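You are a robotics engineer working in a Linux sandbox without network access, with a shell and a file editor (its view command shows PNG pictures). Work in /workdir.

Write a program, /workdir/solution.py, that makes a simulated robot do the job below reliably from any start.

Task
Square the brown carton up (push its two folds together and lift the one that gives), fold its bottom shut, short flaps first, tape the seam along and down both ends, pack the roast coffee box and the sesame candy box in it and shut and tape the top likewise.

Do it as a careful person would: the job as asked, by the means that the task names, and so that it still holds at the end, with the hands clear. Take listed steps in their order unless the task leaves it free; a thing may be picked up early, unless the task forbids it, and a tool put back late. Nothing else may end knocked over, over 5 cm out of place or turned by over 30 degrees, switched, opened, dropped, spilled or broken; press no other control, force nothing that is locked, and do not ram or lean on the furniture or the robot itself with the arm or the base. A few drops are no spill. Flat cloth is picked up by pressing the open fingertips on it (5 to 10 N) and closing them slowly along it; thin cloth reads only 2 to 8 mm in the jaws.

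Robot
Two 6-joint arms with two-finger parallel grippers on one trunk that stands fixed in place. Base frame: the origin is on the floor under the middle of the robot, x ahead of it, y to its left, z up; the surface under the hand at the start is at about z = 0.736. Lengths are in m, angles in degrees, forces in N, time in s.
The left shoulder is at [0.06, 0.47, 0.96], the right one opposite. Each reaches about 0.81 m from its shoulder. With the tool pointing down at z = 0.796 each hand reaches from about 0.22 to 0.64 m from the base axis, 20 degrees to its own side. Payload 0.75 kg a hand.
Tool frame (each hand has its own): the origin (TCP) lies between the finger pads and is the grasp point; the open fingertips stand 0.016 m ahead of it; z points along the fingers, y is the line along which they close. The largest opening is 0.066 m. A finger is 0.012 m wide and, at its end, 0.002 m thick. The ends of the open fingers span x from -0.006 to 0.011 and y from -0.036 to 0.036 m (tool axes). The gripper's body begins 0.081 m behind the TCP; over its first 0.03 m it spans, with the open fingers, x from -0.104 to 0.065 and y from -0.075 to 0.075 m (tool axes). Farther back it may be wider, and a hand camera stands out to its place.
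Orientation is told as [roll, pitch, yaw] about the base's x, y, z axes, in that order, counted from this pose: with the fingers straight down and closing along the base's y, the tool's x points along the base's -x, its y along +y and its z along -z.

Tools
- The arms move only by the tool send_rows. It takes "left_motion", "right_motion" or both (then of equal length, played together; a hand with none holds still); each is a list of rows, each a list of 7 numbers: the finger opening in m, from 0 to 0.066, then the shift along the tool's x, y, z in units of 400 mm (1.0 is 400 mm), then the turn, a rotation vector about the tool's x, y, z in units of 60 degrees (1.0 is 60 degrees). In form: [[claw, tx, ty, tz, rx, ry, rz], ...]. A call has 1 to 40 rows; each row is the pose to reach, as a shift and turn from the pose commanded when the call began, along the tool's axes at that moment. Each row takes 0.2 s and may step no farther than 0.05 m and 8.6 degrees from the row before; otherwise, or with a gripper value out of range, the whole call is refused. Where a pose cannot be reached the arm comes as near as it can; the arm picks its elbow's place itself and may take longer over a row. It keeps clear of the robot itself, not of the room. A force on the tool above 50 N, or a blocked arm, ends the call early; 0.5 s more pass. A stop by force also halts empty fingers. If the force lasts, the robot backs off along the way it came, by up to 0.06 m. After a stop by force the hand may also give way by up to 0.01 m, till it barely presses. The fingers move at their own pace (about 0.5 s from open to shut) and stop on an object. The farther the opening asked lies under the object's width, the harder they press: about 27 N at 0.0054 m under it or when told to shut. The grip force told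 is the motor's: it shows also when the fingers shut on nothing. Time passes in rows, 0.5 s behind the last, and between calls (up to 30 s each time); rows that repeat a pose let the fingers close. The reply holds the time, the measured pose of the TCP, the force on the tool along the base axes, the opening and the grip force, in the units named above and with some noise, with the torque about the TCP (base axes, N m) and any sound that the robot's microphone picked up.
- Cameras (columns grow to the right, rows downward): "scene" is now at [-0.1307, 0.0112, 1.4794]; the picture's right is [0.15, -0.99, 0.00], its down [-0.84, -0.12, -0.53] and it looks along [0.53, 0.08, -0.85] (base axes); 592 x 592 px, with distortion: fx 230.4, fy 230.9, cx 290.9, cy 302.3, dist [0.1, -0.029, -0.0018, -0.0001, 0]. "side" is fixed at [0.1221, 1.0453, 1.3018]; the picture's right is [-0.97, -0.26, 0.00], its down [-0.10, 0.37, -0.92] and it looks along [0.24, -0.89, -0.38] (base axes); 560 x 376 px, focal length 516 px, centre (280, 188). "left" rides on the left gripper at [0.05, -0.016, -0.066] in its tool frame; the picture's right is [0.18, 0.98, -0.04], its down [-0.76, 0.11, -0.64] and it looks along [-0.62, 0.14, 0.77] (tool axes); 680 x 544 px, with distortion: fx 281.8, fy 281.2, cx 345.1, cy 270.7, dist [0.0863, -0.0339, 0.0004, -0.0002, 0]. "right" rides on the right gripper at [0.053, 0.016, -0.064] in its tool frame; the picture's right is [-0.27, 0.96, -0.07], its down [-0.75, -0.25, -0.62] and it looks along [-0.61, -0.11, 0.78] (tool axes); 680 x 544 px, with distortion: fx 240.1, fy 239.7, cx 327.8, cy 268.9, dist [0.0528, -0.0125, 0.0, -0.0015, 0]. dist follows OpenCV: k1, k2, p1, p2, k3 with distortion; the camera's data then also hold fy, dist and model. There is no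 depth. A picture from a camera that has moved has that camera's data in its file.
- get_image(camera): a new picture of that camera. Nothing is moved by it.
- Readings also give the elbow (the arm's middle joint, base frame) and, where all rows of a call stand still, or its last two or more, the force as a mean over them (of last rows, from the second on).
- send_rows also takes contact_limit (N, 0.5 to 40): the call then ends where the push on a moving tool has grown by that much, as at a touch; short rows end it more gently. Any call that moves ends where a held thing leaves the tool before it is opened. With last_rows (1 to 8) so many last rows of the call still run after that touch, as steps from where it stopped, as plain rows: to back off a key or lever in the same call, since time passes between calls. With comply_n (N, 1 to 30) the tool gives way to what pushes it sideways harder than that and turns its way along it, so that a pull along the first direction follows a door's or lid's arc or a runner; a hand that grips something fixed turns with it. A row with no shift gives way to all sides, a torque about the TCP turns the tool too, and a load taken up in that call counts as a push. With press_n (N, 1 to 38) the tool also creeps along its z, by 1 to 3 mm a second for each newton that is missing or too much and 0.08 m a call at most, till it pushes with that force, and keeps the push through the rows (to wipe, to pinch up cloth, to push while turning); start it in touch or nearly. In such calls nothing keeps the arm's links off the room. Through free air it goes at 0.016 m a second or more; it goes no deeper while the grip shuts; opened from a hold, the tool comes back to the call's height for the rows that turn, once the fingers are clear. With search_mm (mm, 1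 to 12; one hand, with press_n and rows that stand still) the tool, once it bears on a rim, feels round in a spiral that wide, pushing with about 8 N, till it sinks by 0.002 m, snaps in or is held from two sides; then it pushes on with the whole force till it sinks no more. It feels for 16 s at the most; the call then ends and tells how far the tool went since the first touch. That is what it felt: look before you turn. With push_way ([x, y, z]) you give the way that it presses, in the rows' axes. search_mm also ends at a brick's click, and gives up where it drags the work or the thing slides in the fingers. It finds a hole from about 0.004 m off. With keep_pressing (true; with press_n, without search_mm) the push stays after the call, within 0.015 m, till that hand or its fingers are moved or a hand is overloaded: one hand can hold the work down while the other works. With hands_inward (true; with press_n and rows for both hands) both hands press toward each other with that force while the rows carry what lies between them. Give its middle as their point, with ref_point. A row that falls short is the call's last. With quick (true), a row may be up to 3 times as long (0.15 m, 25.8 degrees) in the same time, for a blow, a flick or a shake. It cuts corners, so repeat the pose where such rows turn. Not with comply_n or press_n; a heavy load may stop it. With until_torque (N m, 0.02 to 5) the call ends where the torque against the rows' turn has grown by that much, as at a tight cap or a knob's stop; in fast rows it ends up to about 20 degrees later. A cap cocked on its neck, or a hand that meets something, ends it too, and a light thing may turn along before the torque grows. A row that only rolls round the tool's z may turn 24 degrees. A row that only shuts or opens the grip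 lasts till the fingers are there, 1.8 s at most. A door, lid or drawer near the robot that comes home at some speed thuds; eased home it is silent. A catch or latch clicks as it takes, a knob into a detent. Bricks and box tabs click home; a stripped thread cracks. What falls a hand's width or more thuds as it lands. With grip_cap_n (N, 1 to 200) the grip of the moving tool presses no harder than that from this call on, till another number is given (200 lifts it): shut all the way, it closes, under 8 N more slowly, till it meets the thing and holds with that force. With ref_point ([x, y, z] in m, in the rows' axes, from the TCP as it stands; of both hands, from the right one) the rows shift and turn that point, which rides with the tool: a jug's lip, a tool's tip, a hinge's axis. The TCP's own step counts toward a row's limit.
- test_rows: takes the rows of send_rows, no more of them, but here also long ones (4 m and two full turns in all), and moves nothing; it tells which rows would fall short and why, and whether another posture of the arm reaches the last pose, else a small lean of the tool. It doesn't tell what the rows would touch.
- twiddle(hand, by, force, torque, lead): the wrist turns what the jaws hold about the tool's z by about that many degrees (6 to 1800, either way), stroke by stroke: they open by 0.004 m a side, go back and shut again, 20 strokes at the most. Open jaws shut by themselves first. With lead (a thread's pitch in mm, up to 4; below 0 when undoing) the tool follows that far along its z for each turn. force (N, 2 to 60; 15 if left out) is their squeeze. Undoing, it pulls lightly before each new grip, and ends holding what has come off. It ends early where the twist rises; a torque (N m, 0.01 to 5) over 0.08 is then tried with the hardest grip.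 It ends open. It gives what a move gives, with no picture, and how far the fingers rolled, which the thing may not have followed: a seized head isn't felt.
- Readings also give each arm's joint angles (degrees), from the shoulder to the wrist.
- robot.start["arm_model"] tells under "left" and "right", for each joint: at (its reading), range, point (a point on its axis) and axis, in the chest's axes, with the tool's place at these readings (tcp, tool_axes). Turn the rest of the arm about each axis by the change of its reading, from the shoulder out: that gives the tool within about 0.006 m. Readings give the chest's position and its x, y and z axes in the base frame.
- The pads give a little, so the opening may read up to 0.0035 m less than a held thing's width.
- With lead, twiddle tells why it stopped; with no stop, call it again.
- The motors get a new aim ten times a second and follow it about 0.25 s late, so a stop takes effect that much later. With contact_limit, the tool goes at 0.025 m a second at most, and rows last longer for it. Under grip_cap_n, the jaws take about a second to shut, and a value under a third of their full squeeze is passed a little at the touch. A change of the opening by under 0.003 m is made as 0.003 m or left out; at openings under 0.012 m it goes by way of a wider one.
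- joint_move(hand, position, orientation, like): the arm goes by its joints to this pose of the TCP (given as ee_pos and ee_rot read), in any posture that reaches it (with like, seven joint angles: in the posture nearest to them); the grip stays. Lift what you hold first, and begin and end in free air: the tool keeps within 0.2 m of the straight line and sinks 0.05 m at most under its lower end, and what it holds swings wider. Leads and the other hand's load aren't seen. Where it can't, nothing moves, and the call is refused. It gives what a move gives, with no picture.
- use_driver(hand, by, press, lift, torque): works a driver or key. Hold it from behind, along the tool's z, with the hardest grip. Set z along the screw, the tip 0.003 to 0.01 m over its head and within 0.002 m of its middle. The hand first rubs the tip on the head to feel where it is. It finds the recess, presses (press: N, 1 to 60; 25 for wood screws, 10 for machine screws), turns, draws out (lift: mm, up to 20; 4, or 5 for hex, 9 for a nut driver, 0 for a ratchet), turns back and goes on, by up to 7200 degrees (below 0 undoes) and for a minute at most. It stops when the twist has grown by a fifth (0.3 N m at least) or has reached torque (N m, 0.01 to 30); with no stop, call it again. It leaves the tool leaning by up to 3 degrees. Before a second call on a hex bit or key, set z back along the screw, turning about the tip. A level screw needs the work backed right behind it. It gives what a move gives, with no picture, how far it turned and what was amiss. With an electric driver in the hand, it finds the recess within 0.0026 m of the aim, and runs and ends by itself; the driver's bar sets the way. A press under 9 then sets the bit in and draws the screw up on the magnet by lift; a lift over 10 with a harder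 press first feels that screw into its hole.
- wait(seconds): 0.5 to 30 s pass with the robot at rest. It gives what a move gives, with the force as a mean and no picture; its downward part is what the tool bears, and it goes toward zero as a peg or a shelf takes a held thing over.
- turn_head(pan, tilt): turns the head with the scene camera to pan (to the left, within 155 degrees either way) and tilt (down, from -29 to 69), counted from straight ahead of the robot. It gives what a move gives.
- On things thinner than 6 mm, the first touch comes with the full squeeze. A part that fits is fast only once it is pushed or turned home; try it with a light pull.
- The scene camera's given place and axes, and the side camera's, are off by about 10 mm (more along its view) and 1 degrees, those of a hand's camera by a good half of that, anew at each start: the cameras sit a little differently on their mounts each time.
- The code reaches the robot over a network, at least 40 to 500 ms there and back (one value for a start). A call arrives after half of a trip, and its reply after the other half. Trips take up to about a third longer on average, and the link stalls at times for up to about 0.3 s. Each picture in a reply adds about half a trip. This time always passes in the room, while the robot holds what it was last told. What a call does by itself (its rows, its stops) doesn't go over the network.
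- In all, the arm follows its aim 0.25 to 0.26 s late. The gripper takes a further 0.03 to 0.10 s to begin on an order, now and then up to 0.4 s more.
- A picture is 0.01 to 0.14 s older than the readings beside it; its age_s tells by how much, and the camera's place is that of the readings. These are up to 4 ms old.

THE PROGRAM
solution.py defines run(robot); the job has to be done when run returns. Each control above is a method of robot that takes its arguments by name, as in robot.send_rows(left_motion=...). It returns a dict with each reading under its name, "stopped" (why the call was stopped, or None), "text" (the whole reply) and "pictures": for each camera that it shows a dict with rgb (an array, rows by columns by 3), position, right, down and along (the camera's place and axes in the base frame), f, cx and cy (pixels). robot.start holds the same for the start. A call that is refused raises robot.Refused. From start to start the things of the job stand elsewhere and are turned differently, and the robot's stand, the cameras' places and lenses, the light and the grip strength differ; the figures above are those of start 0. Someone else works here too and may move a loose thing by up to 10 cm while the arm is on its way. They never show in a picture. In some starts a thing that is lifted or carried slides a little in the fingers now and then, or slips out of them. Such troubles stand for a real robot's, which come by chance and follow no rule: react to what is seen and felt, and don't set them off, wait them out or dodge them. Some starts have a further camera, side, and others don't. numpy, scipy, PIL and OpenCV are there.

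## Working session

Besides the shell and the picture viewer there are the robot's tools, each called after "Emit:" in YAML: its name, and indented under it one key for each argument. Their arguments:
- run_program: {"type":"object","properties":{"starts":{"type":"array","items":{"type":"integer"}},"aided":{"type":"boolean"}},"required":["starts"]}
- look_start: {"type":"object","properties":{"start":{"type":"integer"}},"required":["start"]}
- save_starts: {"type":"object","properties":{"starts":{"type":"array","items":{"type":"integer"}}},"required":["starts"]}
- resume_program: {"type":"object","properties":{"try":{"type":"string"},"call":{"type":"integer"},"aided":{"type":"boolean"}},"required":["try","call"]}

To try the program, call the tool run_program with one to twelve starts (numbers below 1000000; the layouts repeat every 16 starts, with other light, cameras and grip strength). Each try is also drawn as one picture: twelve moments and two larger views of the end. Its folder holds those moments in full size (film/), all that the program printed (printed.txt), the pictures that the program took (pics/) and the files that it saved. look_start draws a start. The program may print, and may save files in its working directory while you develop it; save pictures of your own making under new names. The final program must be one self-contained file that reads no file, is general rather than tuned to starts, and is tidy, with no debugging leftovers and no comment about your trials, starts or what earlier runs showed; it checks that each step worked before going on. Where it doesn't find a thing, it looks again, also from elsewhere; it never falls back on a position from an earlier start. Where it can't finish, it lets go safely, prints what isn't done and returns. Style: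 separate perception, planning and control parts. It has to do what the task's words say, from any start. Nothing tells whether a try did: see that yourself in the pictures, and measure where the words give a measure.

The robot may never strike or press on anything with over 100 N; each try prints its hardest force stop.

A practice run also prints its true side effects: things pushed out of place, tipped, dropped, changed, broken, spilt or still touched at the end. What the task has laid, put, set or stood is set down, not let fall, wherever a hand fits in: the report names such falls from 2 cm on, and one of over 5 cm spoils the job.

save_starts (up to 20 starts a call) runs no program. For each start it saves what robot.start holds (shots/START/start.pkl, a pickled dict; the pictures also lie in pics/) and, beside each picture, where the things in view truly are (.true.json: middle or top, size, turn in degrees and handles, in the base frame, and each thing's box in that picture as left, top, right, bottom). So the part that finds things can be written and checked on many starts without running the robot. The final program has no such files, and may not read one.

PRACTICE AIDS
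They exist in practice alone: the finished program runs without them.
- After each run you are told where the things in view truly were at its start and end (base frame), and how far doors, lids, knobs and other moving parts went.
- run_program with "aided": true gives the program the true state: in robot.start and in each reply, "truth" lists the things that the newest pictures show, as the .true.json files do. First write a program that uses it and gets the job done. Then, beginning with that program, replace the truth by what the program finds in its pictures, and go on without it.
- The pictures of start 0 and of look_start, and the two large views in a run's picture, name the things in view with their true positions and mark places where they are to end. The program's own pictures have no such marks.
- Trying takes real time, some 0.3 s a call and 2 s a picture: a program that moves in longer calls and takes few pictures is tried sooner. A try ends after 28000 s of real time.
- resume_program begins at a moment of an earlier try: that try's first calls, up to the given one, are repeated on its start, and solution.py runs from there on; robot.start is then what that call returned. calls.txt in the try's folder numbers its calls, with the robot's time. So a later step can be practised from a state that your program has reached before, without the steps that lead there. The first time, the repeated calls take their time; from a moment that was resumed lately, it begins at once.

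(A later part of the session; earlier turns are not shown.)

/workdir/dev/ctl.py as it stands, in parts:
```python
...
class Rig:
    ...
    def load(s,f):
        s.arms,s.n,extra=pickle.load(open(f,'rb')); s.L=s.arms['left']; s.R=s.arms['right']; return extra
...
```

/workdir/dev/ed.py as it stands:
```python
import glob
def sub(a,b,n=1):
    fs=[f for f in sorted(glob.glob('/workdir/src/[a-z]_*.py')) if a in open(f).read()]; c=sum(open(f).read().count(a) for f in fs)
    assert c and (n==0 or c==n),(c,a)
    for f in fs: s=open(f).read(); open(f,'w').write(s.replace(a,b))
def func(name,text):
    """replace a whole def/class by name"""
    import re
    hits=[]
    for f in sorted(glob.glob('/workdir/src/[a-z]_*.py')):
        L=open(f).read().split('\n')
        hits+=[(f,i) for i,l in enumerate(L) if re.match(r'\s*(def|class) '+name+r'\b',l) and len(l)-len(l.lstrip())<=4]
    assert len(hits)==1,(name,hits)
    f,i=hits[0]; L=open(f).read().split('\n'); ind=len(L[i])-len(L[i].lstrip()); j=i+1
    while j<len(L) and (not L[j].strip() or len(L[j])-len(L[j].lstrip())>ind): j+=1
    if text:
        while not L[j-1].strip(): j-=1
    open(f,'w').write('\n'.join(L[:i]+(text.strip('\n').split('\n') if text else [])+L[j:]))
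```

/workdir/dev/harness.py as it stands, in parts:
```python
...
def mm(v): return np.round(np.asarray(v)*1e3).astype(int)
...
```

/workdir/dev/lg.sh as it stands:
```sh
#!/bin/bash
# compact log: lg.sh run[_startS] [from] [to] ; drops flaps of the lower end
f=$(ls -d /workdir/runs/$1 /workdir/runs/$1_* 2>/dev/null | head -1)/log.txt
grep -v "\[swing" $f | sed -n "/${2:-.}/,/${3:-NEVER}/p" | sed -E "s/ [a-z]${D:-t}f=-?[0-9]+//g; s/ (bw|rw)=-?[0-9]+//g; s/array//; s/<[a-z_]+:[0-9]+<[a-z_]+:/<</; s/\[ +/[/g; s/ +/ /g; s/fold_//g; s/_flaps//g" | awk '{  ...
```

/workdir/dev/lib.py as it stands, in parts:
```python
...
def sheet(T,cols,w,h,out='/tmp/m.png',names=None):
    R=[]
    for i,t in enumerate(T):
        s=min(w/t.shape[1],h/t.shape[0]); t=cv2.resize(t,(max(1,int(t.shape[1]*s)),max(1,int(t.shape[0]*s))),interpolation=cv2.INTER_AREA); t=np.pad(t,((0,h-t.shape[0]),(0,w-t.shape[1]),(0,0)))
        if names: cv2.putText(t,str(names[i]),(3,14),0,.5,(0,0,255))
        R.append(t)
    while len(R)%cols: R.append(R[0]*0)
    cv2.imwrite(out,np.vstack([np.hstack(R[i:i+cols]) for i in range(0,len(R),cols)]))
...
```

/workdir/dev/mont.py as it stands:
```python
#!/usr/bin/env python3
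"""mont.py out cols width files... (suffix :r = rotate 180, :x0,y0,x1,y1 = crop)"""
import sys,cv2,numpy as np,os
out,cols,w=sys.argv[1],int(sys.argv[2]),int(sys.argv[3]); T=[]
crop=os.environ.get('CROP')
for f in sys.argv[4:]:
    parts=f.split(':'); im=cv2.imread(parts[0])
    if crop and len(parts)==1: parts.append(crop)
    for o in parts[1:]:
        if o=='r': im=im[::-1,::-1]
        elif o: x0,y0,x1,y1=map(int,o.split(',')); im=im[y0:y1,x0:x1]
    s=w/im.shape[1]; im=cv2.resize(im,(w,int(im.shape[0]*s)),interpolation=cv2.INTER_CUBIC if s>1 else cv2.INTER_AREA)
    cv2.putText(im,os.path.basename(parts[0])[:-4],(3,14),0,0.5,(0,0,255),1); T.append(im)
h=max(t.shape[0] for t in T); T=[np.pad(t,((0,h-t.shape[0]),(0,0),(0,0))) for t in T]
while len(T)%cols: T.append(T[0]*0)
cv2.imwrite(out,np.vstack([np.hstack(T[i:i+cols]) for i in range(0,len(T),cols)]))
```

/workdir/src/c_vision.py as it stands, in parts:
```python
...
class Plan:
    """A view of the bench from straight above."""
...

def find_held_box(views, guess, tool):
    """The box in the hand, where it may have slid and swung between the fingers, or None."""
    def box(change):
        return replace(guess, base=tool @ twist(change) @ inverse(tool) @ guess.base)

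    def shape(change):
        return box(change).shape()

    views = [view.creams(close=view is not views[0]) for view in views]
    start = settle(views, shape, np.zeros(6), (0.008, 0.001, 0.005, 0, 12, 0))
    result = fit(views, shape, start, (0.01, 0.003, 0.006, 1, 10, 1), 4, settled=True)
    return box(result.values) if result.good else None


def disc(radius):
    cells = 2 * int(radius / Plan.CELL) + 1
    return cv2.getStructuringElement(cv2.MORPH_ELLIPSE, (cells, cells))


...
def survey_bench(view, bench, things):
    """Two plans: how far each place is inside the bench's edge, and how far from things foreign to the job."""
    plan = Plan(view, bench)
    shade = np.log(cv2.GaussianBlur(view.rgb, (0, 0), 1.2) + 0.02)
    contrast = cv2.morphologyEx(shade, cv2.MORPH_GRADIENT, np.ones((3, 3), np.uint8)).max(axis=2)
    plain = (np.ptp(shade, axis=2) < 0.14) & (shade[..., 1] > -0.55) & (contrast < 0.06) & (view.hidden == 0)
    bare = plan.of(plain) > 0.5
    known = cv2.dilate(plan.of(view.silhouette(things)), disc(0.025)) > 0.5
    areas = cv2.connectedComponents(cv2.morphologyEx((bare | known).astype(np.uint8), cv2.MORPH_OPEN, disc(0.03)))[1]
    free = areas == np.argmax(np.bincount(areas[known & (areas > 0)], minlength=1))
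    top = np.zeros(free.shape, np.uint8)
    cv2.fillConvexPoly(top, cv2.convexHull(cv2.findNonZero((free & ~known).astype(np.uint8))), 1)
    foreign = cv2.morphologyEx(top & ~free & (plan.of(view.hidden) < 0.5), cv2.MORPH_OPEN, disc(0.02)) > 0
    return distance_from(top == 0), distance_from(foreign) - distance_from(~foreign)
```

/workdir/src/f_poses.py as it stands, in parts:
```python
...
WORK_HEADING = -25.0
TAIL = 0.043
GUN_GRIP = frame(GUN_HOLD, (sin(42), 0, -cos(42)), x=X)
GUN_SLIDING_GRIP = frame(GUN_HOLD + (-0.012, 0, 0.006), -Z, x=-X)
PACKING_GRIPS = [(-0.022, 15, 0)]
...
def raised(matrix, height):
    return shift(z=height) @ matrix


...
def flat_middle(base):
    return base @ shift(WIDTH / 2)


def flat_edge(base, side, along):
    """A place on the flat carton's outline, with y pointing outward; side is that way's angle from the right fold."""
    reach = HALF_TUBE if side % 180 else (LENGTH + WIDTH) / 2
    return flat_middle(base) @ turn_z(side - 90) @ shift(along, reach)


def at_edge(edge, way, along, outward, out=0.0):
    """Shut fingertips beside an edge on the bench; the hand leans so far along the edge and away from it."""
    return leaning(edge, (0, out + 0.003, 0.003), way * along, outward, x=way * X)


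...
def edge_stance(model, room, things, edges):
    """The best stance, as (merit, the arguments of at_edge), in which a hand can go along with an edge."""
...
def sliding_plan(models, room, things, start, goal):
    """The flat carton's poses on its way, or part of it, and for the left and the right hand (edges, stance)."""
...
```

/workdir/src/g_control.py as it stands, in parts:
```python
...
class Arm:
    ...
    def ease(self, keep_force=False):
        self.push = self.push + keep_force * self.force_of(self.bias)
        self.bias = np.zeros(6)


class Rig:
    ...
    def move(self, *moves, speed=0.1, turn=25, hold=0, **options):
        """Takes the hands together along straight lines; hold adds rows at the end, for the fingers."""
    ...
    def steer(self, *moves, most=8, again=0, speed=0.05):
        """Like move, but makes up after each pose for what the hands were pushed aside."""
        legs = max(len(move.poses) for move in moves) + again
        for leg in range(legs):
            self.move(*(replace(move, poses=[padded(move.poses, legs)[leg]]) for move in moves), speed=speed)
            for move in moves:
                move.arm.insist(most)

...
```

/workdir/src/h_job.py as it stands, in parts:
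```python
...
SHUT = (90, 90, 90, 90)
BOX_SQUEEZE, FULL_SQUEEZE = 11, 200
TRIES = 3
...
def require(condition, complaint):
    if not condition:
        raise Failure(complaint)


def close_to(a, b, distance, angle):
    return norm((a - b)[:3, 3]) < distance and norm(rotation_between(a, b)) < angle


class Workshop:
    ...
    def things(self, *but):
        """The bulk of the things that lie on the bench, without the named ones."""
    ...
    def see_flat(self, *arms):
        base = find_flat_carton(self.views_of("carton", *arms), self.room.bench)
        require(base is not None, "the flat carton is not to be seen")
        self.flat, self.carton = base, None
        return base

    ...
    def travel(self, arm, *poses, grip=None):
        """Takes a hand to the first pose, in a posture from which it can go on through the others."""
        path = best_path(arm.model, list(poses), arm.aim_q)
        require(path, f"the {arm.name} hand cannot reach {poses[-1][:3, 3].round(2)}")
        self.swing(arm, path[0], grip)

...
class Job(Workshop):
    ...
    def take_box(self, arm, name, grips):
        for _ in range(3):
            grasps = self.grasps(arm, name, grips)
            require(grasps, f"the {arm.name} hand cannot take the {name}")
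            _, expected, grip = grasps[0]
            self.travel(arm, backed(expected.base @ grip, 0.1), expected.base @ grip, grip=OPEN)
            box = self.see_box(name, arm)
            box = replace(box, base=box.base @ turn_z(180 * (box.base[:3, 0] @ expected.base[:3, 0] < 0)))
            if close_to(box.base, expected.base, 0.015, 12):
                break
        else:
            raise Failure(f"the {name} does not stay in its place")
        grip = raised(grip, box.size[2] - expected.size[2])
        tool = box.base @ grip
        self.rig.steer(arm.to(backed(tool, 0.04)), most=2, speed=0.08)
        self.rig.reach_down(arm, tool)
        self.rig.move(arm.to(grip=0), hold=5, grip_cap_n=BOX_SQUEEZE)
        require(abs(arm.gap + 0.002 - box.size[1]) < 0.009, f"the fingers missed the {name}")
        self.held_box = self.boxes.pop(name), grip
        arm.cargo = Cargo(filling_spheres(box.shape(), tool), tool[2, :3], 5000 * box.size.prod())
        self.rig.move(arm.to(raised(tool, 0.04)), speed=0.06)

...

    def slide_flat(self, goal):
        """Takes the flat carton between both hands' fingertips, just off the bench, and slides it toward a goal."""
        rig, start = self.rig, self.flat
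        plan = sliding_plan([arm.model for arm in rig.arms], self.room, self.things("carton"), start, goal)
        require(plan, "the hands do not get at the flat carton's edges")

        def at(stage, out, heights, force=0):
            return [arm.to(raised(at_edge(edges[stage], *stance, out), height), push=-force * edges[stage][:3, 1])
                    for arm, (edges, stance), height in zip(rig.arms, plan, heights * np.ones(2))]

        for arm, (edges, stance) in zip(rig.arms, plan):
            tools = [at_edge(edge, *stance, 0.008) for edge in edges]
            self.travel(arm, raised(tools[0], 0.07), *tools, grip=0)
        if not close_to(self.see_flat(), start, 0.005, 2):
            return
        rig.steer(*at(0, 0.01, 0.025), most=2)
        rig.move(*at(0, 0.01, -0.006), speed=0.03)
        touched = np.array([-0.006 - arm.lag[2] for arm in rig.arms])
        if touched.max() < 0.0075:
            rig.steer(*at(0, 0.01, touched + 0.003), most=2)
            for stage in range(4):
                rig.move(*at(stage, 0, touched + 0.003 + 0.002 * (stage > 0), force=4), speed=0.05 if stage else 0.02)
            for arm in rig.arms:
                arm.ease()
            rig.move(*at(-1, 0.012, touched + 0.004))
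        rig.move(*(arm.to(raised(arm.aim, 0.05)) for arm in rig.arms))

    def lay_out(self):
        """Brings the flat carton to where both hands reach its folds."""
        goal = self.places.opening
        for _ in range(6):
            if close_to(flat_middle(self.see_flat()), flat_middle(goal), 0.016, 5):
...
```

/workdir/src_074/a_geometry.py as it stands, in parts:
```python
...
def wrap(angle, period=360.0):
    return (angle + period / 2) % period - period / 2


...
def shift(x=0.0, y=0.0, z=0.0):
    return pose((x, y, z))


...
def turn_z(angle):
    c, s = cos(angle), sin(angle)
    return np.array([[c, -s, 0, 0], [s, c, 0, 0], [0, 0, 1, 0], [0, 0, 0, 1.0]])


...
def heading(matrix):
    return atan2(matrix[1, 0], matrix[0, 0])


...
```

View /tmp/m.png

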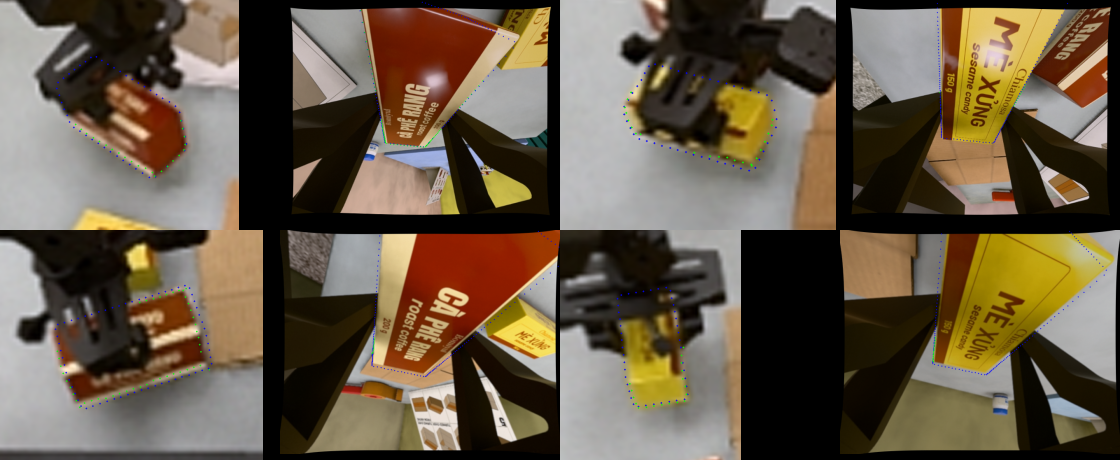

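```bash
cd /workdir/dev && python3 - <<'EOF'
from ed import *
func('find_held_box','')
sub("BOX_SQUEEZE, FULL_SQUEEZE = 11, 200","GENTLE_SQUEEZE, BOX_SQUEEZE, FULL_SQUEEZE = 11, 20, 200")
sub('''hold=5, grip_cap_n=BOX_SQUEEZE)
        require(abs(arm.gap + 0.002 - box.size[1]) < 0.009, f"the fingers missed the {name}")
''','''hold=5, grip_cap_n=GENTLE_SQUEEZE)
        require(abs(arm.gap + 0.002 - box.size[1]) < 0.009, f"the fingers missed the {name}")
        self.rig.move(arm.to(), hold=3, grip_cap_n=BOX_SQUEEZE)
''')
EOF
cat > lc.sh <<'EOF'
#!/bin/bash
/workdir/dev/lg.sh "$@" | sed -E 's/\[([a-z_]+:[0-9]+)[^]]*\]/\1/; s/ g0.0//g; s/ [0-9]+s / /' | cut -c1-${W:-170}
EOF
chmod +x lc.sh; ./lc.sh 076_start5 "== open" "open_up:" | head -5;  ./lc.sh 076_start5 "== open" | grep -E "slide_flat|see_flat" | head -42; cat dry2.py
```

```text
== open
114 see_flat lay_out:245 [0.438 -0.087 0.744] -124.9 err [0 0 0] 0.0 sup [0.99, 0.91] 0.2s
114 see_flat lay_out:245 [0.438 -0.087 0.744] -124.9 err [0 0 0] 0.0 sup [0.99, 0.91] 0.2s
118 see_flat slide_flat:227 [0.438 -0.087 0.744] -124.9 err [0 0 0] -0.0 sup [0.97, 0.88] 0.2s
 119 slide_flat:229 l [507 22 784] lag[3 -1 2] F[1 -2 3] | r [280 -318 785] lag[0 1 1] F[1 -1 2]
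 120 slide_flat:230 l [511 20 763] lag[-2 1 -8] F[-12 10 9] | r [280 -318 761] lag[0 1 -6] F[-13 -13 34]
 121 slide_flat:233 l [510 22 768] lag[-1 -1 -2] F[9 -7 -4] | r [281 -319 765] lag[-1 1 -1] F[2 1 -4]
 122 slide_flat:235 l [503 6 774] lag[1 7 -8] F[-3 7 2] | r [285 -310 764] lag[0 0 0] F[-7 -5 4]
 123 slide_flat:235 l [468 71 771] lag[8 13 -4] F[5 -5 -3] | r [307 -263 767] lag[0 -3 -1] F[-4 -3 2]
 124 slide_flat:235 l [442 141 772] lag[6 10 -4] F[4 -4 -2] | r [329 -215 767] lag[1 -5 -1] F[-4 -3 2]
 125 slide_flat:235 l [415 149 772] lag[5 9 -4] F[4 -3 -2] | r [356 -219 768] lag[2 -7 -2] F[-4 -1 1]
 126 slide_flat:238 l [422 165 772] lag[0 5 -5] F[4 -5 -1] | r [356 -238 765] lag[-1 0 0] F[5 2 -3]
 127 slide_flat:239 l [423 169 816] lag[-1 1 1] F[-1 0 -3] | r [358 -239 816] lag[-2 1 -1] F[0 1 -3]
129 see_flat lay_out:245 [0.443 0.049 0.744] -111.2 err [-1 -1 0] -0.3 sup [0.99, 0.87] 0.2s
133 see_flat slide_flat:227 [0.443 0.049 0.744] -111.3 err [-1 -1 0] -0.4 sup [0.97, 0.82] 0.2s
 134 slide_flat:229 l [485 172 783] lag[3 -1 3] F[-2 1 1] | r [341 -213 785] lag[3 1 1] F[-1 0 3]
 135 slide_flat:230 l [488 172 761] lag[-1 -1 -6] F[-10 6 10] | r [341 -214 759] lag[3 1 -4] F[-18 -18 30]
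 136 slide_flat:233 l [491 172 769] lag[-4 0 -5] F[7 -4 -3] | r [343 -213 762] lag[0 0 0] F[2 2 -2]
 137 slide_flat:235 l [478 146 771] lag[6 16 -7] F[-4 2 1] | r [350 -199 765] lag[-3 -4 -2] F[-3 -3 3]
 138 slide_flat:235 l [453 146 770] lag[6 13 -3] F[6 -3 -3] | r [346 -209 767] lag[1 -5 -3] F[2 3 -3]
 139 slide_flat:235 l [428 145 770] lag[5 11 -3] F[6 -3 -1] | r [344 -219 767] lag[1 -5 -2] F[2 3 -2]
 140 slide_flat:235 l [417 149 770] lag[4 9 -3] F[6 -2 -1] | r [359 -219 766] lag[-1 -7 -2] F[-3 0 2]
 141 slide_flat:238 l [423 165 770] lag[-1 5 -5] F[4 -4 0] | r [357 -237 763] lag[-1 -1 1] F[3 3 -3]
 142 slide_flat:239 l [425 171 819] lag[-3 -1 -3] F[0 0 -3] | r [358 -237 814] lag[-2 -1 0] F[-1 0 -4]
144 see_flat lay_out:245 [0.427 0.068 0.744] -104.9 err [-1 -1 0] -0.1 sup [0.97, 0.86] 0.2s
148 see_flat slide_flat:227 [0.427 0.068 0.744] -105.0 err [-1 -1 0] -0.1 sup [0.97, 0.83] 0.2s
 149 slide_flat:229 l [457 195 786] lag[0 -1 0] F[0 -1 2] | r [355 -202 786] lag[2 -1 0] F[0 1 2]
 150 slide_flat:230 l [458 194 762] lag[0 -1 -6] F[-12 8 17] | r [355 -205 760] lag[2 2 -5] F[-16 -17 27]
 151 slide_flat:233 l [458 195 767] lag[-1 -1 -2] F[2 -2 -3] | r [355 -206 761] lag[1 3 2] F[0 0 -3]
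 152 slide_flat:235 l [452 171 770] lag[4 13 -6] F[-4 3 2] | r [361 -188 766] lag[-2 -5 -3] F[-4 -2 2]
 153 slide_flat:235 l [437 161 770] lag[4 10 -3] F[5 -2 -4] | r [356 -204 767] lag[-1 -5 -3] F[3 2 -4]
 154 slide_flat:235 l [423 148 770] lag[3 9 -3] F[6 -2 -2] | r [351 -220 767] lag[1 -5 -3] F[3 3 -3]
 155 slide_flat:235 l [416 149 770] lag[4 9 -3] F[6 -2 -3] | r [359 -219 767] lag[-1 -7 -3] F[-4 -1 2]
 156 slide_flat:238 l [422 165 770] lag[0 5 -5] F[4 -5 -1] | r [355 -238 764] lag[0 0 0] F[3 2 -5]
 157 slide_flat:239 l [426 170 816] lag[-4 0 -1] F[0 0 -3] | r [358 -238 814] lag[-3 0 -1] F[0 0 -3]
159 see_flat lay_out:245 [0.421 0.075 0.744] -103.3 err [0 -1 0] -0.4 sup [0.99, 0.89] 0.2s
163 see_flat slide_flat:227 [0.421 0.075 0.744] -103.3 err [0 -1 0] -0.5 sup [0.97, 0.8] 0.2s
 164 slide_flat:229 l [450 204 785] lag[-2 -2 1] F[1 0 2] | r [357 -198 785] lag[2 0 1] F[0 1 2]
 165 slide_flat:230 l [452 203 762] lag[-3 -2 -7] F[-7 6 12] | r [356 -199 759] lag[3 1 -4] F[-16 -15 25]
 166 slide_flat:233 l [452 203 769] lag[-4 -1 -4] F[5 -1 -3] | r [358 -199 761] lag[1 1 1] F[1 0 -4]
 167 slide_flat:235 l [439 179 770] lag[7 13 -5] F[-6 6 5] | r [363 -185 765] lag[-2 -3 -3] F[-4 -7 4]
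 168 slide_flat:235 l [427 165 770] lag[8 10 -3] F[5 -2 -2] | r [357 -201 767] lag[0 -5 -3] F[3 4 -3]
 169 slide_flat:235 l [418 150 770] lag[6 8 -3] F[3 1 -1] | r [354 -220 766] lag[0 -5 -2] F[3 3 -3]
 170 slide_flat:235 l [414 148 770] lag[7 10 -3] F[5 -3 -2] | r [359 -219 767] lag[-1 -7 -3] F[-4 -1 2]
"""kinematic dry run with ideal perception"""
from lib import *
import lib,traceback
PL=[0]; _sp=lib.sliding_plan
def _sp2(*a): PL[0]=_sp(*a); return PL[0]
lib.sliding_plan=_sp2
class Bot:
    class Refused(Exception): pass
def dry(k,place=None,quiet=False,gun=None,first='make room',last=None):
    t=truth(k); Bot.start=s=start(k); J=Job(Bot); R=J.rig; zt=t['roast coffee box']['foot_top_z'][0]; st=dict(rows=0,calls=0,step='',w={})
    def warn(kind,val):
        f=[f for f in traceback.extract_stack() if 'h_job' in f.filename]; key=(st['step'],kind,f[0].lineno if f[0].name!='<lambda>' else f[1].lineno); st['w'][key]=min(val,st['w'].get(key,9))
    def send(orders,**o):
        st['calls']+=1; st['rows']+=max(map(len,orders.values()))
        for rows in zip(*orders.values()):
            for a,(T,g) in zip(orders,rows):
                if norm((T-a.sent)[:3,3])>.05 or norm(rotation_between(T,a.sent))>8.6: warn('step',0)
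                a.sent=T; a.grip=g; q=a.told.nearest(T,a.__dict__.get('cq',a.q))
                if q is None or a.told.margin(q)<0: warn('reach'+a.name[0],0); continue
                a.cq=q; S=arm_spheres(a.told.links(q),g)[:-7]; d=(cuboid_distances(S[:,:3],[Room.DECK])-S[:,3]).min()
                if d<0: warn('deck'+a.name[0],d)
                d=elbow_room(a.told,q)
                if d<0.005: warn('self'+a.name[0],d)
        for a in orders: a.q=a.aim_q; a.gap=a.grip or (J.boxes[st['box']].size[1] if o.get('grip_cap_n') and not J.held_box else a.gap if J.held_box else .022 if 'gun' in st['step'] or 'gun' in ''.join(f.name for f in traceback.extract_stack()) else .002)
        A,B=(a.spheres(a.q) for a in R.arms); d=(norm(A[:,None,:3]-B[:,:3])-A[:,3:]-B[:,3]).min()
        if d<-.012: warn('arms',d)
        if J.room:
          for a in orders:
            S=a.spheres(a.q); d=(cuboid_distances(S[8:30,:3],J.things('carton')+[Room.DECK-9])-S[8:30,3]).min()
            if d<-.002 and st['step'][:3] not in('gun','bac'): warn('thing'+a.name[0],d)
    R.send=send; R.wait=lambda s:None
    def see_box(n,*a): st['box']=n; return J.boxes[n]
    def see_carton(g,sp,*a,resting=True): J.flat=None; J.carton=g.resting(zt) if resting else g; return J.carton
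    J.see_flat=lambda *a:J.flat; J.see_box=see_box; J.see_gun=lambda *a:J.gun; J.see_carton=see_carton; J.see_held_gun=lambda:None; J.check_seal=lambda:None; R.listen=lambda:'rip snap'
    drag=J.slide_flat
    def dr(g):
        t0=time.time(); drag(g); e=PL[0][0][0]; J.flat=e[-1]@inverse(e[0])@J.flat; print('   slide',[s for _,s in PL[0]],round(heading(J.flat)),f'{time.time()-t0:.1f}s')
    J.slide_flat=dr
    p=s['pictures']['scene']; v=View(p,told_camera(p)); v.hide(np.vstack([a.spheres(a.q) for a in R.arms])); J.flat=find_flat_carton([v],zt); J.survey(v,zt)
    if gun is not None: J.gun=placed((*gun[:2],zt,gun[2]))
    J.survey=lambda *a:None; J.sight.look=lambda:[v]; R.play({a:[(PARKED,OPEN,np.zeros(3))] for a in R.arms})

    t0=time.time(); res='ok'; rows={}
    for n,f in J.steps()[1:]:
        st['step']=n; r0=st['rows']
        try: f()
        except Failure as e: res=f'FAIL {n} {e} {[f.lineno for f in traceback.extract_tb(e.__traceback__) if "h_job" in f.filename]}'; break
        rows[n]=st['rows']-r0
        if n==last: break
    print(k,J.places.sealing[0,3],J.places.opening[1,3],res,f"{st['calls']}c {st['rows']}r {time.time()-t0:.0f}s",' '.join(f'{a}:{b}@{c}={v*1e3:.0f}' for (a,b,c),v in st['w'].items()),flush=True); return J,rows
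if __name__=='__main__':
    for k in sys.argv[1:]: J,rows=dry(int(k))
```

```bash
cd /workdir/dev && python3 - <<'EOF'
from ed import *
sub('''        rig.move(*at(0, 0.01, -0.006), speed=0.03)
        touched = np.array([-0.006 - arm.lag[2] for arm in rig.arms])
        if touched.max() < 0.0075:
            rig.steer(*at(0, 0.01, touched + 0.003), most=2)
            for stage in range(4):
                rig.move(*at(stage, 0, touched + 0.003 + 0.002 * (stage > 0), force=4), speed=0.05 if stage else 0.02)
            for arm in rig.arms:
                arm.ease()
            rig.move(*at(-1, 0.012, touched + 0.004))
''','''        rig.move(*at(0, 0.01, -0.004), speed=0.03)
        heights = touched = -0.004 - np.array([arm.lag[2] for arm in rig.arms])
        if touched.max() < 0.0075:
            rig.move(*at(0, -0.002, heights), speed=0.02)
            for stage in range(len(plan[0][0])):
                rig.move(*at(stage, 0, heights, force=3), speed=0.05)
                heights = touched + 0.002 + np.array([arm.lag[2] for arm in rig.arms]).clip(-0.005, 0)
            rig.move(*at(-1, 0.012, touched + 0.004))
''')
EOF
python3 - <<'EOF'
from harness import *
J,g,_=pickle.load(open('/workdir/runs/076_start12/room.pkl','rb'))
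print(flat_middle(J.flat)[:3,3],heading(J.flat),J.gun[:3,3],heading(J.gun),flat_middle(J.places.opening)[:3,3])
es=lib.edge_stance
def es2(m,r,t,e):
    x=es(m,r,t,e); print(mm(e[0][:2,3]),mm(e[-1][:2,3]),round(heading(e[0])+90),round(x[0],1),x[1],'in',mm(Plan.at(r.inside,e[0][:3,3])),end=' | ' if m is J.left.model else '\n'); return x
lib.edge_stance=es2
sliding_plan([a.model for a in J.rig.arms],J.room,J.things('carton'),J.flat,J.places.opening)
EOF
python3 mont.py /tmp/m.png 1 600 $(ls ../runs/076_start12/pics/*scene.png | tail -1):40,130,560,330
```

```text
[ 0.51  -0.194  0.738] 178.16810562282535 [ 0.474 -0.603  0.738] -32.01711328444338 [ 0.389 -0.034  0.738]
[514 -66] [263 -12] 88 -inf None in [234] | [ 505 -321] [515 -56] 268 -1.6 (1, 20, 5) in [220]
[474 -65] [256 -51] 88 -inf None in [194] | [ 466 -320] [508 -95] 268 -1.1 (1, 38, 25) in [181]
[554 -68] [270  28] 88 -inf None in [274] | [ 545 -322] [521 -17] 268 -2.5 (1, 20, -12) in [260]
[424 -63] [ 248 -100] 88 -24.8 (1, 0, 25) in [144] | [ 416 -318] [ 499 -145] 268 -0.6 (1, 20, 25) in [131]
[604 -69] [279  77] 88 -inf None in [324] | [ 595 -324] [530  33] 268 -3.0 (1, 38, -12) in [310]
[ 694 -200] [421 148] -2 -inf None in [410] | [ 325 -188] [ 357 -216] 178 -1.1 (-1, 38, 25) in [42]
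[ 696 -160] [382 155] -2 -inf None in [416] | [ 326 -148] [ 317 -209] 178 -2.1 (-1, 38, 5) in [46]
[ 693 -240] [460 141] -2 -inf None in [408] | [ 323 -228] [ 396 -223] 178 -1.0 (1, 0, 5) in [38]
[ 697 -110] [332 164] -2 -inf None in [417] | [328 -98] [ 268 -200] 178 -3.0 (-1, 38, -12) in [48]
[ 692 -290] [510 133] -2 -inf None in [407] | [ 322 -278] [ 445 -232] 178 -1.0 (1, 0, 5) in [37]
[514 -66] [309  65] 88 -inf None in [234] | [ 505 -321] [ 469 -133] 268 0.0 (1, 0, 25) in [220]
[474 -65] [278  40] 88 -24.9 (-1, 20, 25) in [194] | [ 466 -320] [ 438 -158] 268 0.0 (1, 0, 25) in [181]
[554 -68] [340  90] 88 -inf None in [274] | [ 545 -322] [ 500 -108] 268 0.0 (1, 0, 25) in [260]
[424 -63] [239   8] 88 -22.9 (-1, 20, 5) in [144] | [ 416 -318] [ 400 -190] 268 0.0 (1, 0, 25) in [131]
[604 -69] [378 122] 88 -inf None in [324] | [ 595 -324] [539 -76] 268 -0.6 (1, 20, 25) in [310]
[ 694 -200] [533  83] -2 -inf None in [410] | [ 325 -188] [ 245 -150] 178 -8.5 (-1, 38, -12) in [42]
[ 696 -160] [507 114] -2 -inf None in [416] | [ 326 -148] [ 220 -119] 178 -9.6 (-1, 0, -12) in [46]
[ 693 -240] [558  52] -2 -inf None in [408] | [ 323 -228] [ 271 -182] 178 -3.0 (-1, 38, -12) in [38]
[ 697 -110] [476 153] -2 -inf None in [417] | [328 -98] [189 -81] 178 -12.5 (-1, 0, -12) in [48]
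[ 692 -290] [589  13] -2 -inf None in [407] | [ 322 -278] [ 302 -220] 178 -1.9 (1, 0, -12) in [37]
[514 -66] [409   7] 88 -20.5 (-1, 38, 25) in [234] | [ 505 -321] [ 490 -235] 268 0.0 (1, 0, 25) in [220]
[474 -65] [371  -6] 88 -22.9 (-1, 20, 25) in [194] | [ 466 -320] [ 452 -247] 268 0.0 (1, 0, 25) in [181]
[554 -68] [446  20] 88 -inf None in [274] | [ 545 -322] [ 528 -222] 268 0.0 (1, 0, 25) in [260]
[424 -63] [323 -22] 88 -22.6 (-1, 20, 25) in [144] | [ 416 -318] [ 405 -263] 268 0.0 (1, 0, 25) in [131]
[604 -69] [494  36] 88 -inf None in [324] | [ 595 -324] [ 575 -206] 268 0.0 (1, 0, 25) in [310]
[ 694 -200] [625 -55] -2 -inf None in [410] | [ 325 -188] [ 274 -173] 178 -1.9 (1, 0, -12) in [42]
[ 696 -160] [612 -17] -2 -inf None in [416] | [ 326 -148] [ 261 -135] 178 -1.9 (1, 0, -12) in [46]
[ 693 -240] [637 -93] -2 -inf None in [408] | [ 323 -228] [ 287 -211] 178 -1.9 (1, 0, -12) in [38]
[ 697 -110] [596  31] -2 -inf None in [417] | [328 -98] [245 -88] 178 -3.6 (-1, 20, -12) in [48]
[ 692 -290] [ 653 -140] -2 -inf None in [407] | [ 322 -278] [ 303 -258] 178 -1.6 (-1, 20, 5) in [37]
```

View /tmp/m.png

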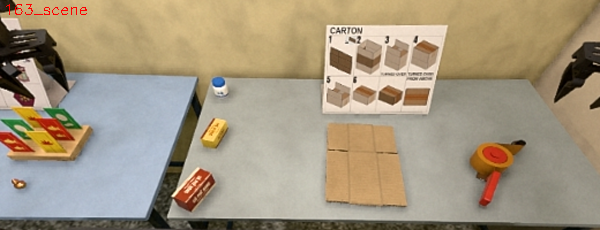

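```bash
cd /workdir/dev && ./lc.sh 076_start12 "== room" | grep -E "STOP|Trouble|see_box|put_box" | cut -c1-150; python3 - <<'EOF'
from harness import *
T=[]
for r in ('076_start12','077_start15','077_start10','076_start8'):
    J,g,_=pickle.load(open(f'/workdir/runs/{r}/room.pkl','rb'))
    im=np.dstack([(J.room.inside>0)*120,(J.room.inside>0)*120,(J.room.clear<0)*255]).astype(np.uint8)
    for s in J.things(): cv2.fillConvexPoly(im,cv2.convexHull(((s[:,1::-1]-Plan.GRID[::-1,0,0])/Plan.CELL).astype(np.int32)),(255,255,255))
    T.append(im[::-1,::-1])
sheet(T,2,465,240)
EOF
```

```text
65 see_box set_aside:203 sesame [0.529 0.039 0.738] -8 err [7 -1 -2] -0.9 size [-4 -3 -2] sup [0.97, 0.94] 0.1s
69 see_box take_box:169 sesame [0.521 0.042 0.738] -7 err [0 1 -1] -0.6 size [0 0 0] sup [0.99, 0.73] 0.3s
 75 put_box:197 l [602 347 780] lag[3 -2 3] F[0 -1 1] g49.9
 76 put_box:197 l [604 346 774] lag[1 -1 -3] F[-10 3 9] g49.9
 80 put_box:200 l [586 350 848] lag[-1 0 -1] F[7 -2 -1] g63.7
82 see_box set_aside:203 roast [0.373 0.072 0.738] 109 err [6 -1 -3] 2.2 size [-6 -4 -4] sup [0.98, 0.9] 0.2s
86 see_box take_box:169 roast [0.372 0.073 0.738] 113 err [5 0 -1] 5.9 size [-2 -1 -1] sup [0.8, 0.68] 0.3s
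 92 put_box:197 l [355 384 802] lag[1 -2 0] F[-1 1 2] g53.4
 93 put_box:197 l [357 383 791] lag[0 -1 -2] F[-3 0 7] g53.4
STOP 97 put_box:200<<155 left hand out of reach, approached as far as the arm can: row 4 (row 4: the arm would meet the robot's body; short by 0.009 m
 98 put_box:200 l [300 397 829] lag[1 0 0] F[0 0 2] g65.9
98 Trouble: a pose was out of reach
105 see_box set_aside:203 roast [0.392 0.371 0.738] 158 err [14 -4 -4] -1.1 size [-11 -6 -6] sup [0.83, 0.87] 0.2s
109 see_box take_box:169 roast [0.384 0.374 0.738] 160 err [6 0 -2] 0.6 size [-5 0 -2] sup [0.74, 0.92] 0.3s
 115 put_box:197 l [350 346 801] lag[0 -1 0] F[1 1 2] g51.8
 116 put_box:197 l [349 345 790] lag[1 0 -2] F[-3 2 11] g51.8
 120 put_box:200 l [331 351 865] lag[0 2 0] F[0 0 -3] g65.9
123 Trouble: the hands do not get at the flat carton's edges
131 Trouble: the hands do not get at the flat carton's edges
139 Trouble: the hands do not get at the flat carton's edges
```

View /tmp/m.png

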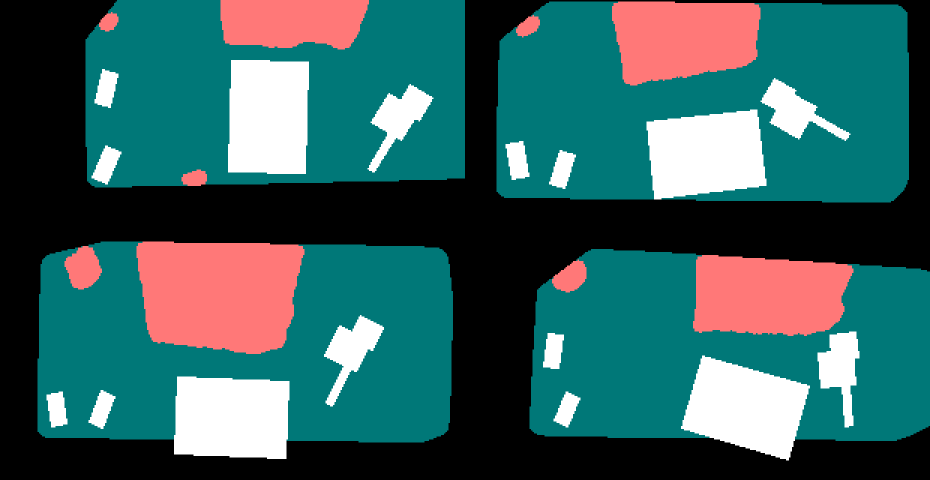

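```bash
cd /workdir/dev && for k in 7 2; do ./lc.sh 076_start$k "== tape2" "== back2" | grep -E "roll|heard" | sed -E 's/ r \[[-0-9 ]+\]//; s/ g2[0-9.]+//; s/roll:513//; s/heard [0-9]+/*/' | tr '\n' ';' | cut -c1-1500; echo; done; python3 - <<'EOF'
from ed import *
sub('''    foreign = cv2.morphologyEx(top & ~free & (plan.of(view.hidden) < 0.5), cv2.MORPH_OPEN, disc(0.02)) > 0
''','''    foreign = cv2.erode(top, disc(0.015)) & ~free & (plan.of(view.hidden) < 0.5)
    foreign = cv2.morphologyEx(foreign, cv2.MORPH_OPEN, disc(0.02)) > 0
''')
func('sliding_plan','''
def flat_way(start, way, turn):
    """The flat carton's poses as it is shifted and turned about its middle."""
    return [shift(*way * min(1, 1.5 * share)) @ flat_middle(start) @ turn_z(turn * share) @ shift(-WIDTH / 2)
            for share in np.linspace(0, 1, 4)]


def sliding_plan(models, room, things, start, goal):
    """How the hands slide the flat carton between them, all or part of its way: (edges, stance) for each."""
    way, turn = (flat_middle(goal) - flat_middle(start))[:3, 3], wrap(heading(goal) - heading(start))
    sides = sorted((0, 90, 180, 270), key=lambda side: -sin(heading(start) + side + turn / 4))[:2]
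    best, plan = LEAST_MERIT, None
    for (shifted, turned), side, along in product(((1, 1), (1, 0.5), (0.5, 0.25)), sides, (0, -0.04, 0.04, -0.09, 0.09)):
        if best > -2 - 4 * (1 - turned):
            break
        bases = flat_way(start, way * shifted, turn * turned)
        ways = [[flat_edge(base, side + flip, along * cos(flip)) for base in bases] for flip in (0, 180)]
        merits, stances = zip(*(edge_stance(model, room, things, edges) for model, edges in zip(models.values(), ways)))
        if min(merits) - 4 * (1 - turned) > best:
            best, plan = min(merits) - 4 * (1 - turned), dict(zip(models, zip(ways, stances)))
    return plan


def pushing_plan(models, room, things, start, goal):
    """How one hand pushes the flat carton a little nearer to its goal."""
    way = (flat_middle(goal) - flat_middle(start))[:3, 3]
    outward = {side: flat_edge(start, side, 0)[:3, 1] for side in (0, 90, 180, 270)}
    for side, (hand, model) in product(sorted(outward, key=lambda side: outward[side] @ way)[:2], models.items()):
        push = outward[side] * np.clip(outward[side] @ way, -0.08, -0.02)
        edges = [flat_edge(base, side, 0) for base in flat_way(start, push, 0)]
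        merit, stance = edge_stance(model, room, things, edges)
        if merit > LEAST_MERIT:
            return {hand: (edges, stance)}
    return None
''')
sub("TAIL = 0.043\n","TAIL = 0.043\nLEAST_MERIT = -11\n")
func('slide_flat','''
    def slide_flat(self, goal):
        """Sets the fingertips on the bench beside the flat carton's edges, and slides it toward a goal."""
        rig, start = self.rig, self.flat
        problem = {arm: arm.model for arm in rig.arms}, self.room, self.things("carton"), start, goal
        plan = sliding_plan(*problem) or pushing_plan(*problem)
        require(plan, "the hands do not get at the flat carton's edges")

        def at(stage, out, heights, force=0):
            return [arm.to(raised(at_edge(edges[stage], *stance, out), height), push=-force * edges[stage][:3, 1])
                    for (arm, (edges, stance)), height in zip(plan.items(), heights * np.ones(2))]

        def too_high():
            return -np.array([arm.lag[2] for arm in plan])

        for arm, (edges, stance) in plan.items():
            tools = [at_edge(edge, *stance, 0.008) for edge in edges]
            self.travel(arm, raised(tools[0], 0.07), *tools, grip=0)
        if not close_to(self.see_flat(), start, 0.005, 2):
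            return
        rig.steer(*at(0, 0.01, 0.025), most=2)
        rig.move(*at(0, 0.01, -0.004), speed=0.03)
        heights = touched = too_high() - 0.004
        if touched.max() < 0.0075:
            rig.move(*at(0, -0.002, heights), speed=0.02)
            for stage in range(4):
                rig.move(*at(stage, 0, heights, force=3 * (len(plan) - 1)), speed=0.05)
                heights = touched + 0.002 - too_high().clip(0, 0.005)
            rig.move(*at(-1, 0.012, touched + 0.004))
        rig.move(*(arm.to(raised(arm.aim, 0.05)) for arm in plan))
''')
EOF
sed -i 's/e=PL\[0\]\[0\]\[0\]/e=list(PL[0].values())[0][0]/; s/^lib.sliding_plan=_sp2/lib.sliding_plan=_sp2; _pp=lib.pushing_plan\ndef _pp2(*a): PL[0]=_pp(*a); return PL[0]\nlib.pushing_plan=_pp2/; s/for _,s in PL\[0\]\]/for _,s in PL[0].values()]/; s/R.send=send;/R.send=send; R.anchor=lambda a:None;/' dry2.py
```

```text
 556  lag[1 1 1] F[9 4 -4] nose[126 -3 -44]; * rip; 557  lag[4 -3 1] F[11 0 -6] nose[120 0 -43]; * rip; 558  lag[3 -6 4] F[13 1 -5] nose[118 3 -15]; 559  lag[1 -5 -1] F[5 -4 -8] nose[118 5 -3]; 560  lag[1 -6 -2] F[6 -2 -7] nose[118 6 1]; * rip; 561  lag[4 -10 -6] F[5 -2 -7] nose[112 9 8]; 562  lag[5 -10 -5] F[4 -3 -7] nose[111 9 10]; 563  lag[18 -23 -6] F[0 0 -5] nose[90 15 14]; * rip; 564  lag[14 -17 -6] F[7 4 1] nose[82 12 15]; 565  lag[10 -11 -2] F[7 4 2] nose[77 8 14]; * rip; 566  lag[3 -4 -2] F[6 2 5] nose[56 3 14]; * rip; 567  lag[1 -3 -2] F[5 3 5] nose[17 4 14]; * rip, rip, rip; 573  lag[-3 0 0] F[2 -2 5] nose[-27 1 12]; * rip, rip, rip; 574  lag[-3 0 0] F[0 -6 0] nose[-79 2 11]; * rip; 575  lag[-2 0 1] F[0 -6 1] nose[-105 1 10]; 576  lag[-3 -2 -6] F[2 -6 5] nose[-107 5 8]; 577  lag[-5 -2 -6] F[1 -6 4] nose[-110 5 7]; 578  lag[-6 -1 -6] F[2 -6 4] nose[-111 4 7]; 579  lag[-5 -1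 -5] F[2 -7 4] nose[-115 4 6]; 580  lag[-4 -1 -5] F[1 -6 3] nose[-119 3 6]; 581  lag[3 0 8] F[0 -7 -3] nose[-133 -4 -12]; * rip; 582  lag[1 -2 3] F[-7 3 0] nose[-127 1 -25]; 583  lag[1 -1 3] F[-6 4 -1] nose[-126 2 -33]; * rip, rip; 584  lag[-1 0 1] F[-4 9 -6] nose[-126 0 -36]; * snap; 585  lag[2 -1 1] F[-5 10 -6] nose[-128 -1 -36];

 559  lag[1 1 0] F[8 4 -5] nose[125 -1 -43]; * rip; 560  lag[3 -2 0] F[12 -1 -6] nose[121 1 -42]; * rip; 561  lag[3 -4 2] F[13 1 -6] nose[120 2 -14]; 562  lag[1 -4 -1] F[5 -3 -8] nose[119 3 -3]; * rip; 563  lag[4 -7 -7] F[5 -2 -7] nose[115 7 6]; 564  lag[6 -8 -7] F[3 -2 -5] nose[111 7 9]; 565  lag[18 -21 -7] F[1 1 -4] nose[90 12 13]; * rip; 566  lag[15 -16 -8] F[7 3 0] nose[82 10 13]; 567  lag[11 -11 0] F[7 3 0] nose[76 5 13]; * rip; 568  lag[2 -2 -1] F[6 3 4] nose[56 2 13]; * rip, rip; 569  lag[2 -2 0] F[5 2 6] nose[16 1 12]; * rip, rip; 575  lag[0 2 0] F[1 0 2] nose[-30 -2 12]; * rip, rip, rip; 576  lag[-1 0 0] F[0 -6 1] nose[-81 0 11]; * rip; 577  lag[-2 1 0] F[1 -7 1] nose[-104 0 11]; 578  lag[-4 0 -8] F[1 -6 5] nose[-106 3 9]; 579  lag[-5 1 -7] F[2 -7 4] nose[-108 3 8]; 580  lag[-5 0 -6] F[3 -5 3] nose[-111 2 7]; 581  lag[-1 0 -6] F[0 -5 3] nose[-119 2 6]; 582  lag[3 2 7] F[1 -7 -3] nose[-128 -5 -10]; * rip; 583  lag[-2 -1 0] F[-2 0 -1] nose[-125 1 -22]; 584  lag[-3 1 1] F[-6 4 -1] nose[-123 -1 -33]; * rip; 585  lag[-1 2 0] F[-4 8 -5] nose[-123 -2 -34]; * snap; 586  lag[-2 2 1] F[-4 8 -5] nose[-123 -2 -35];
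```

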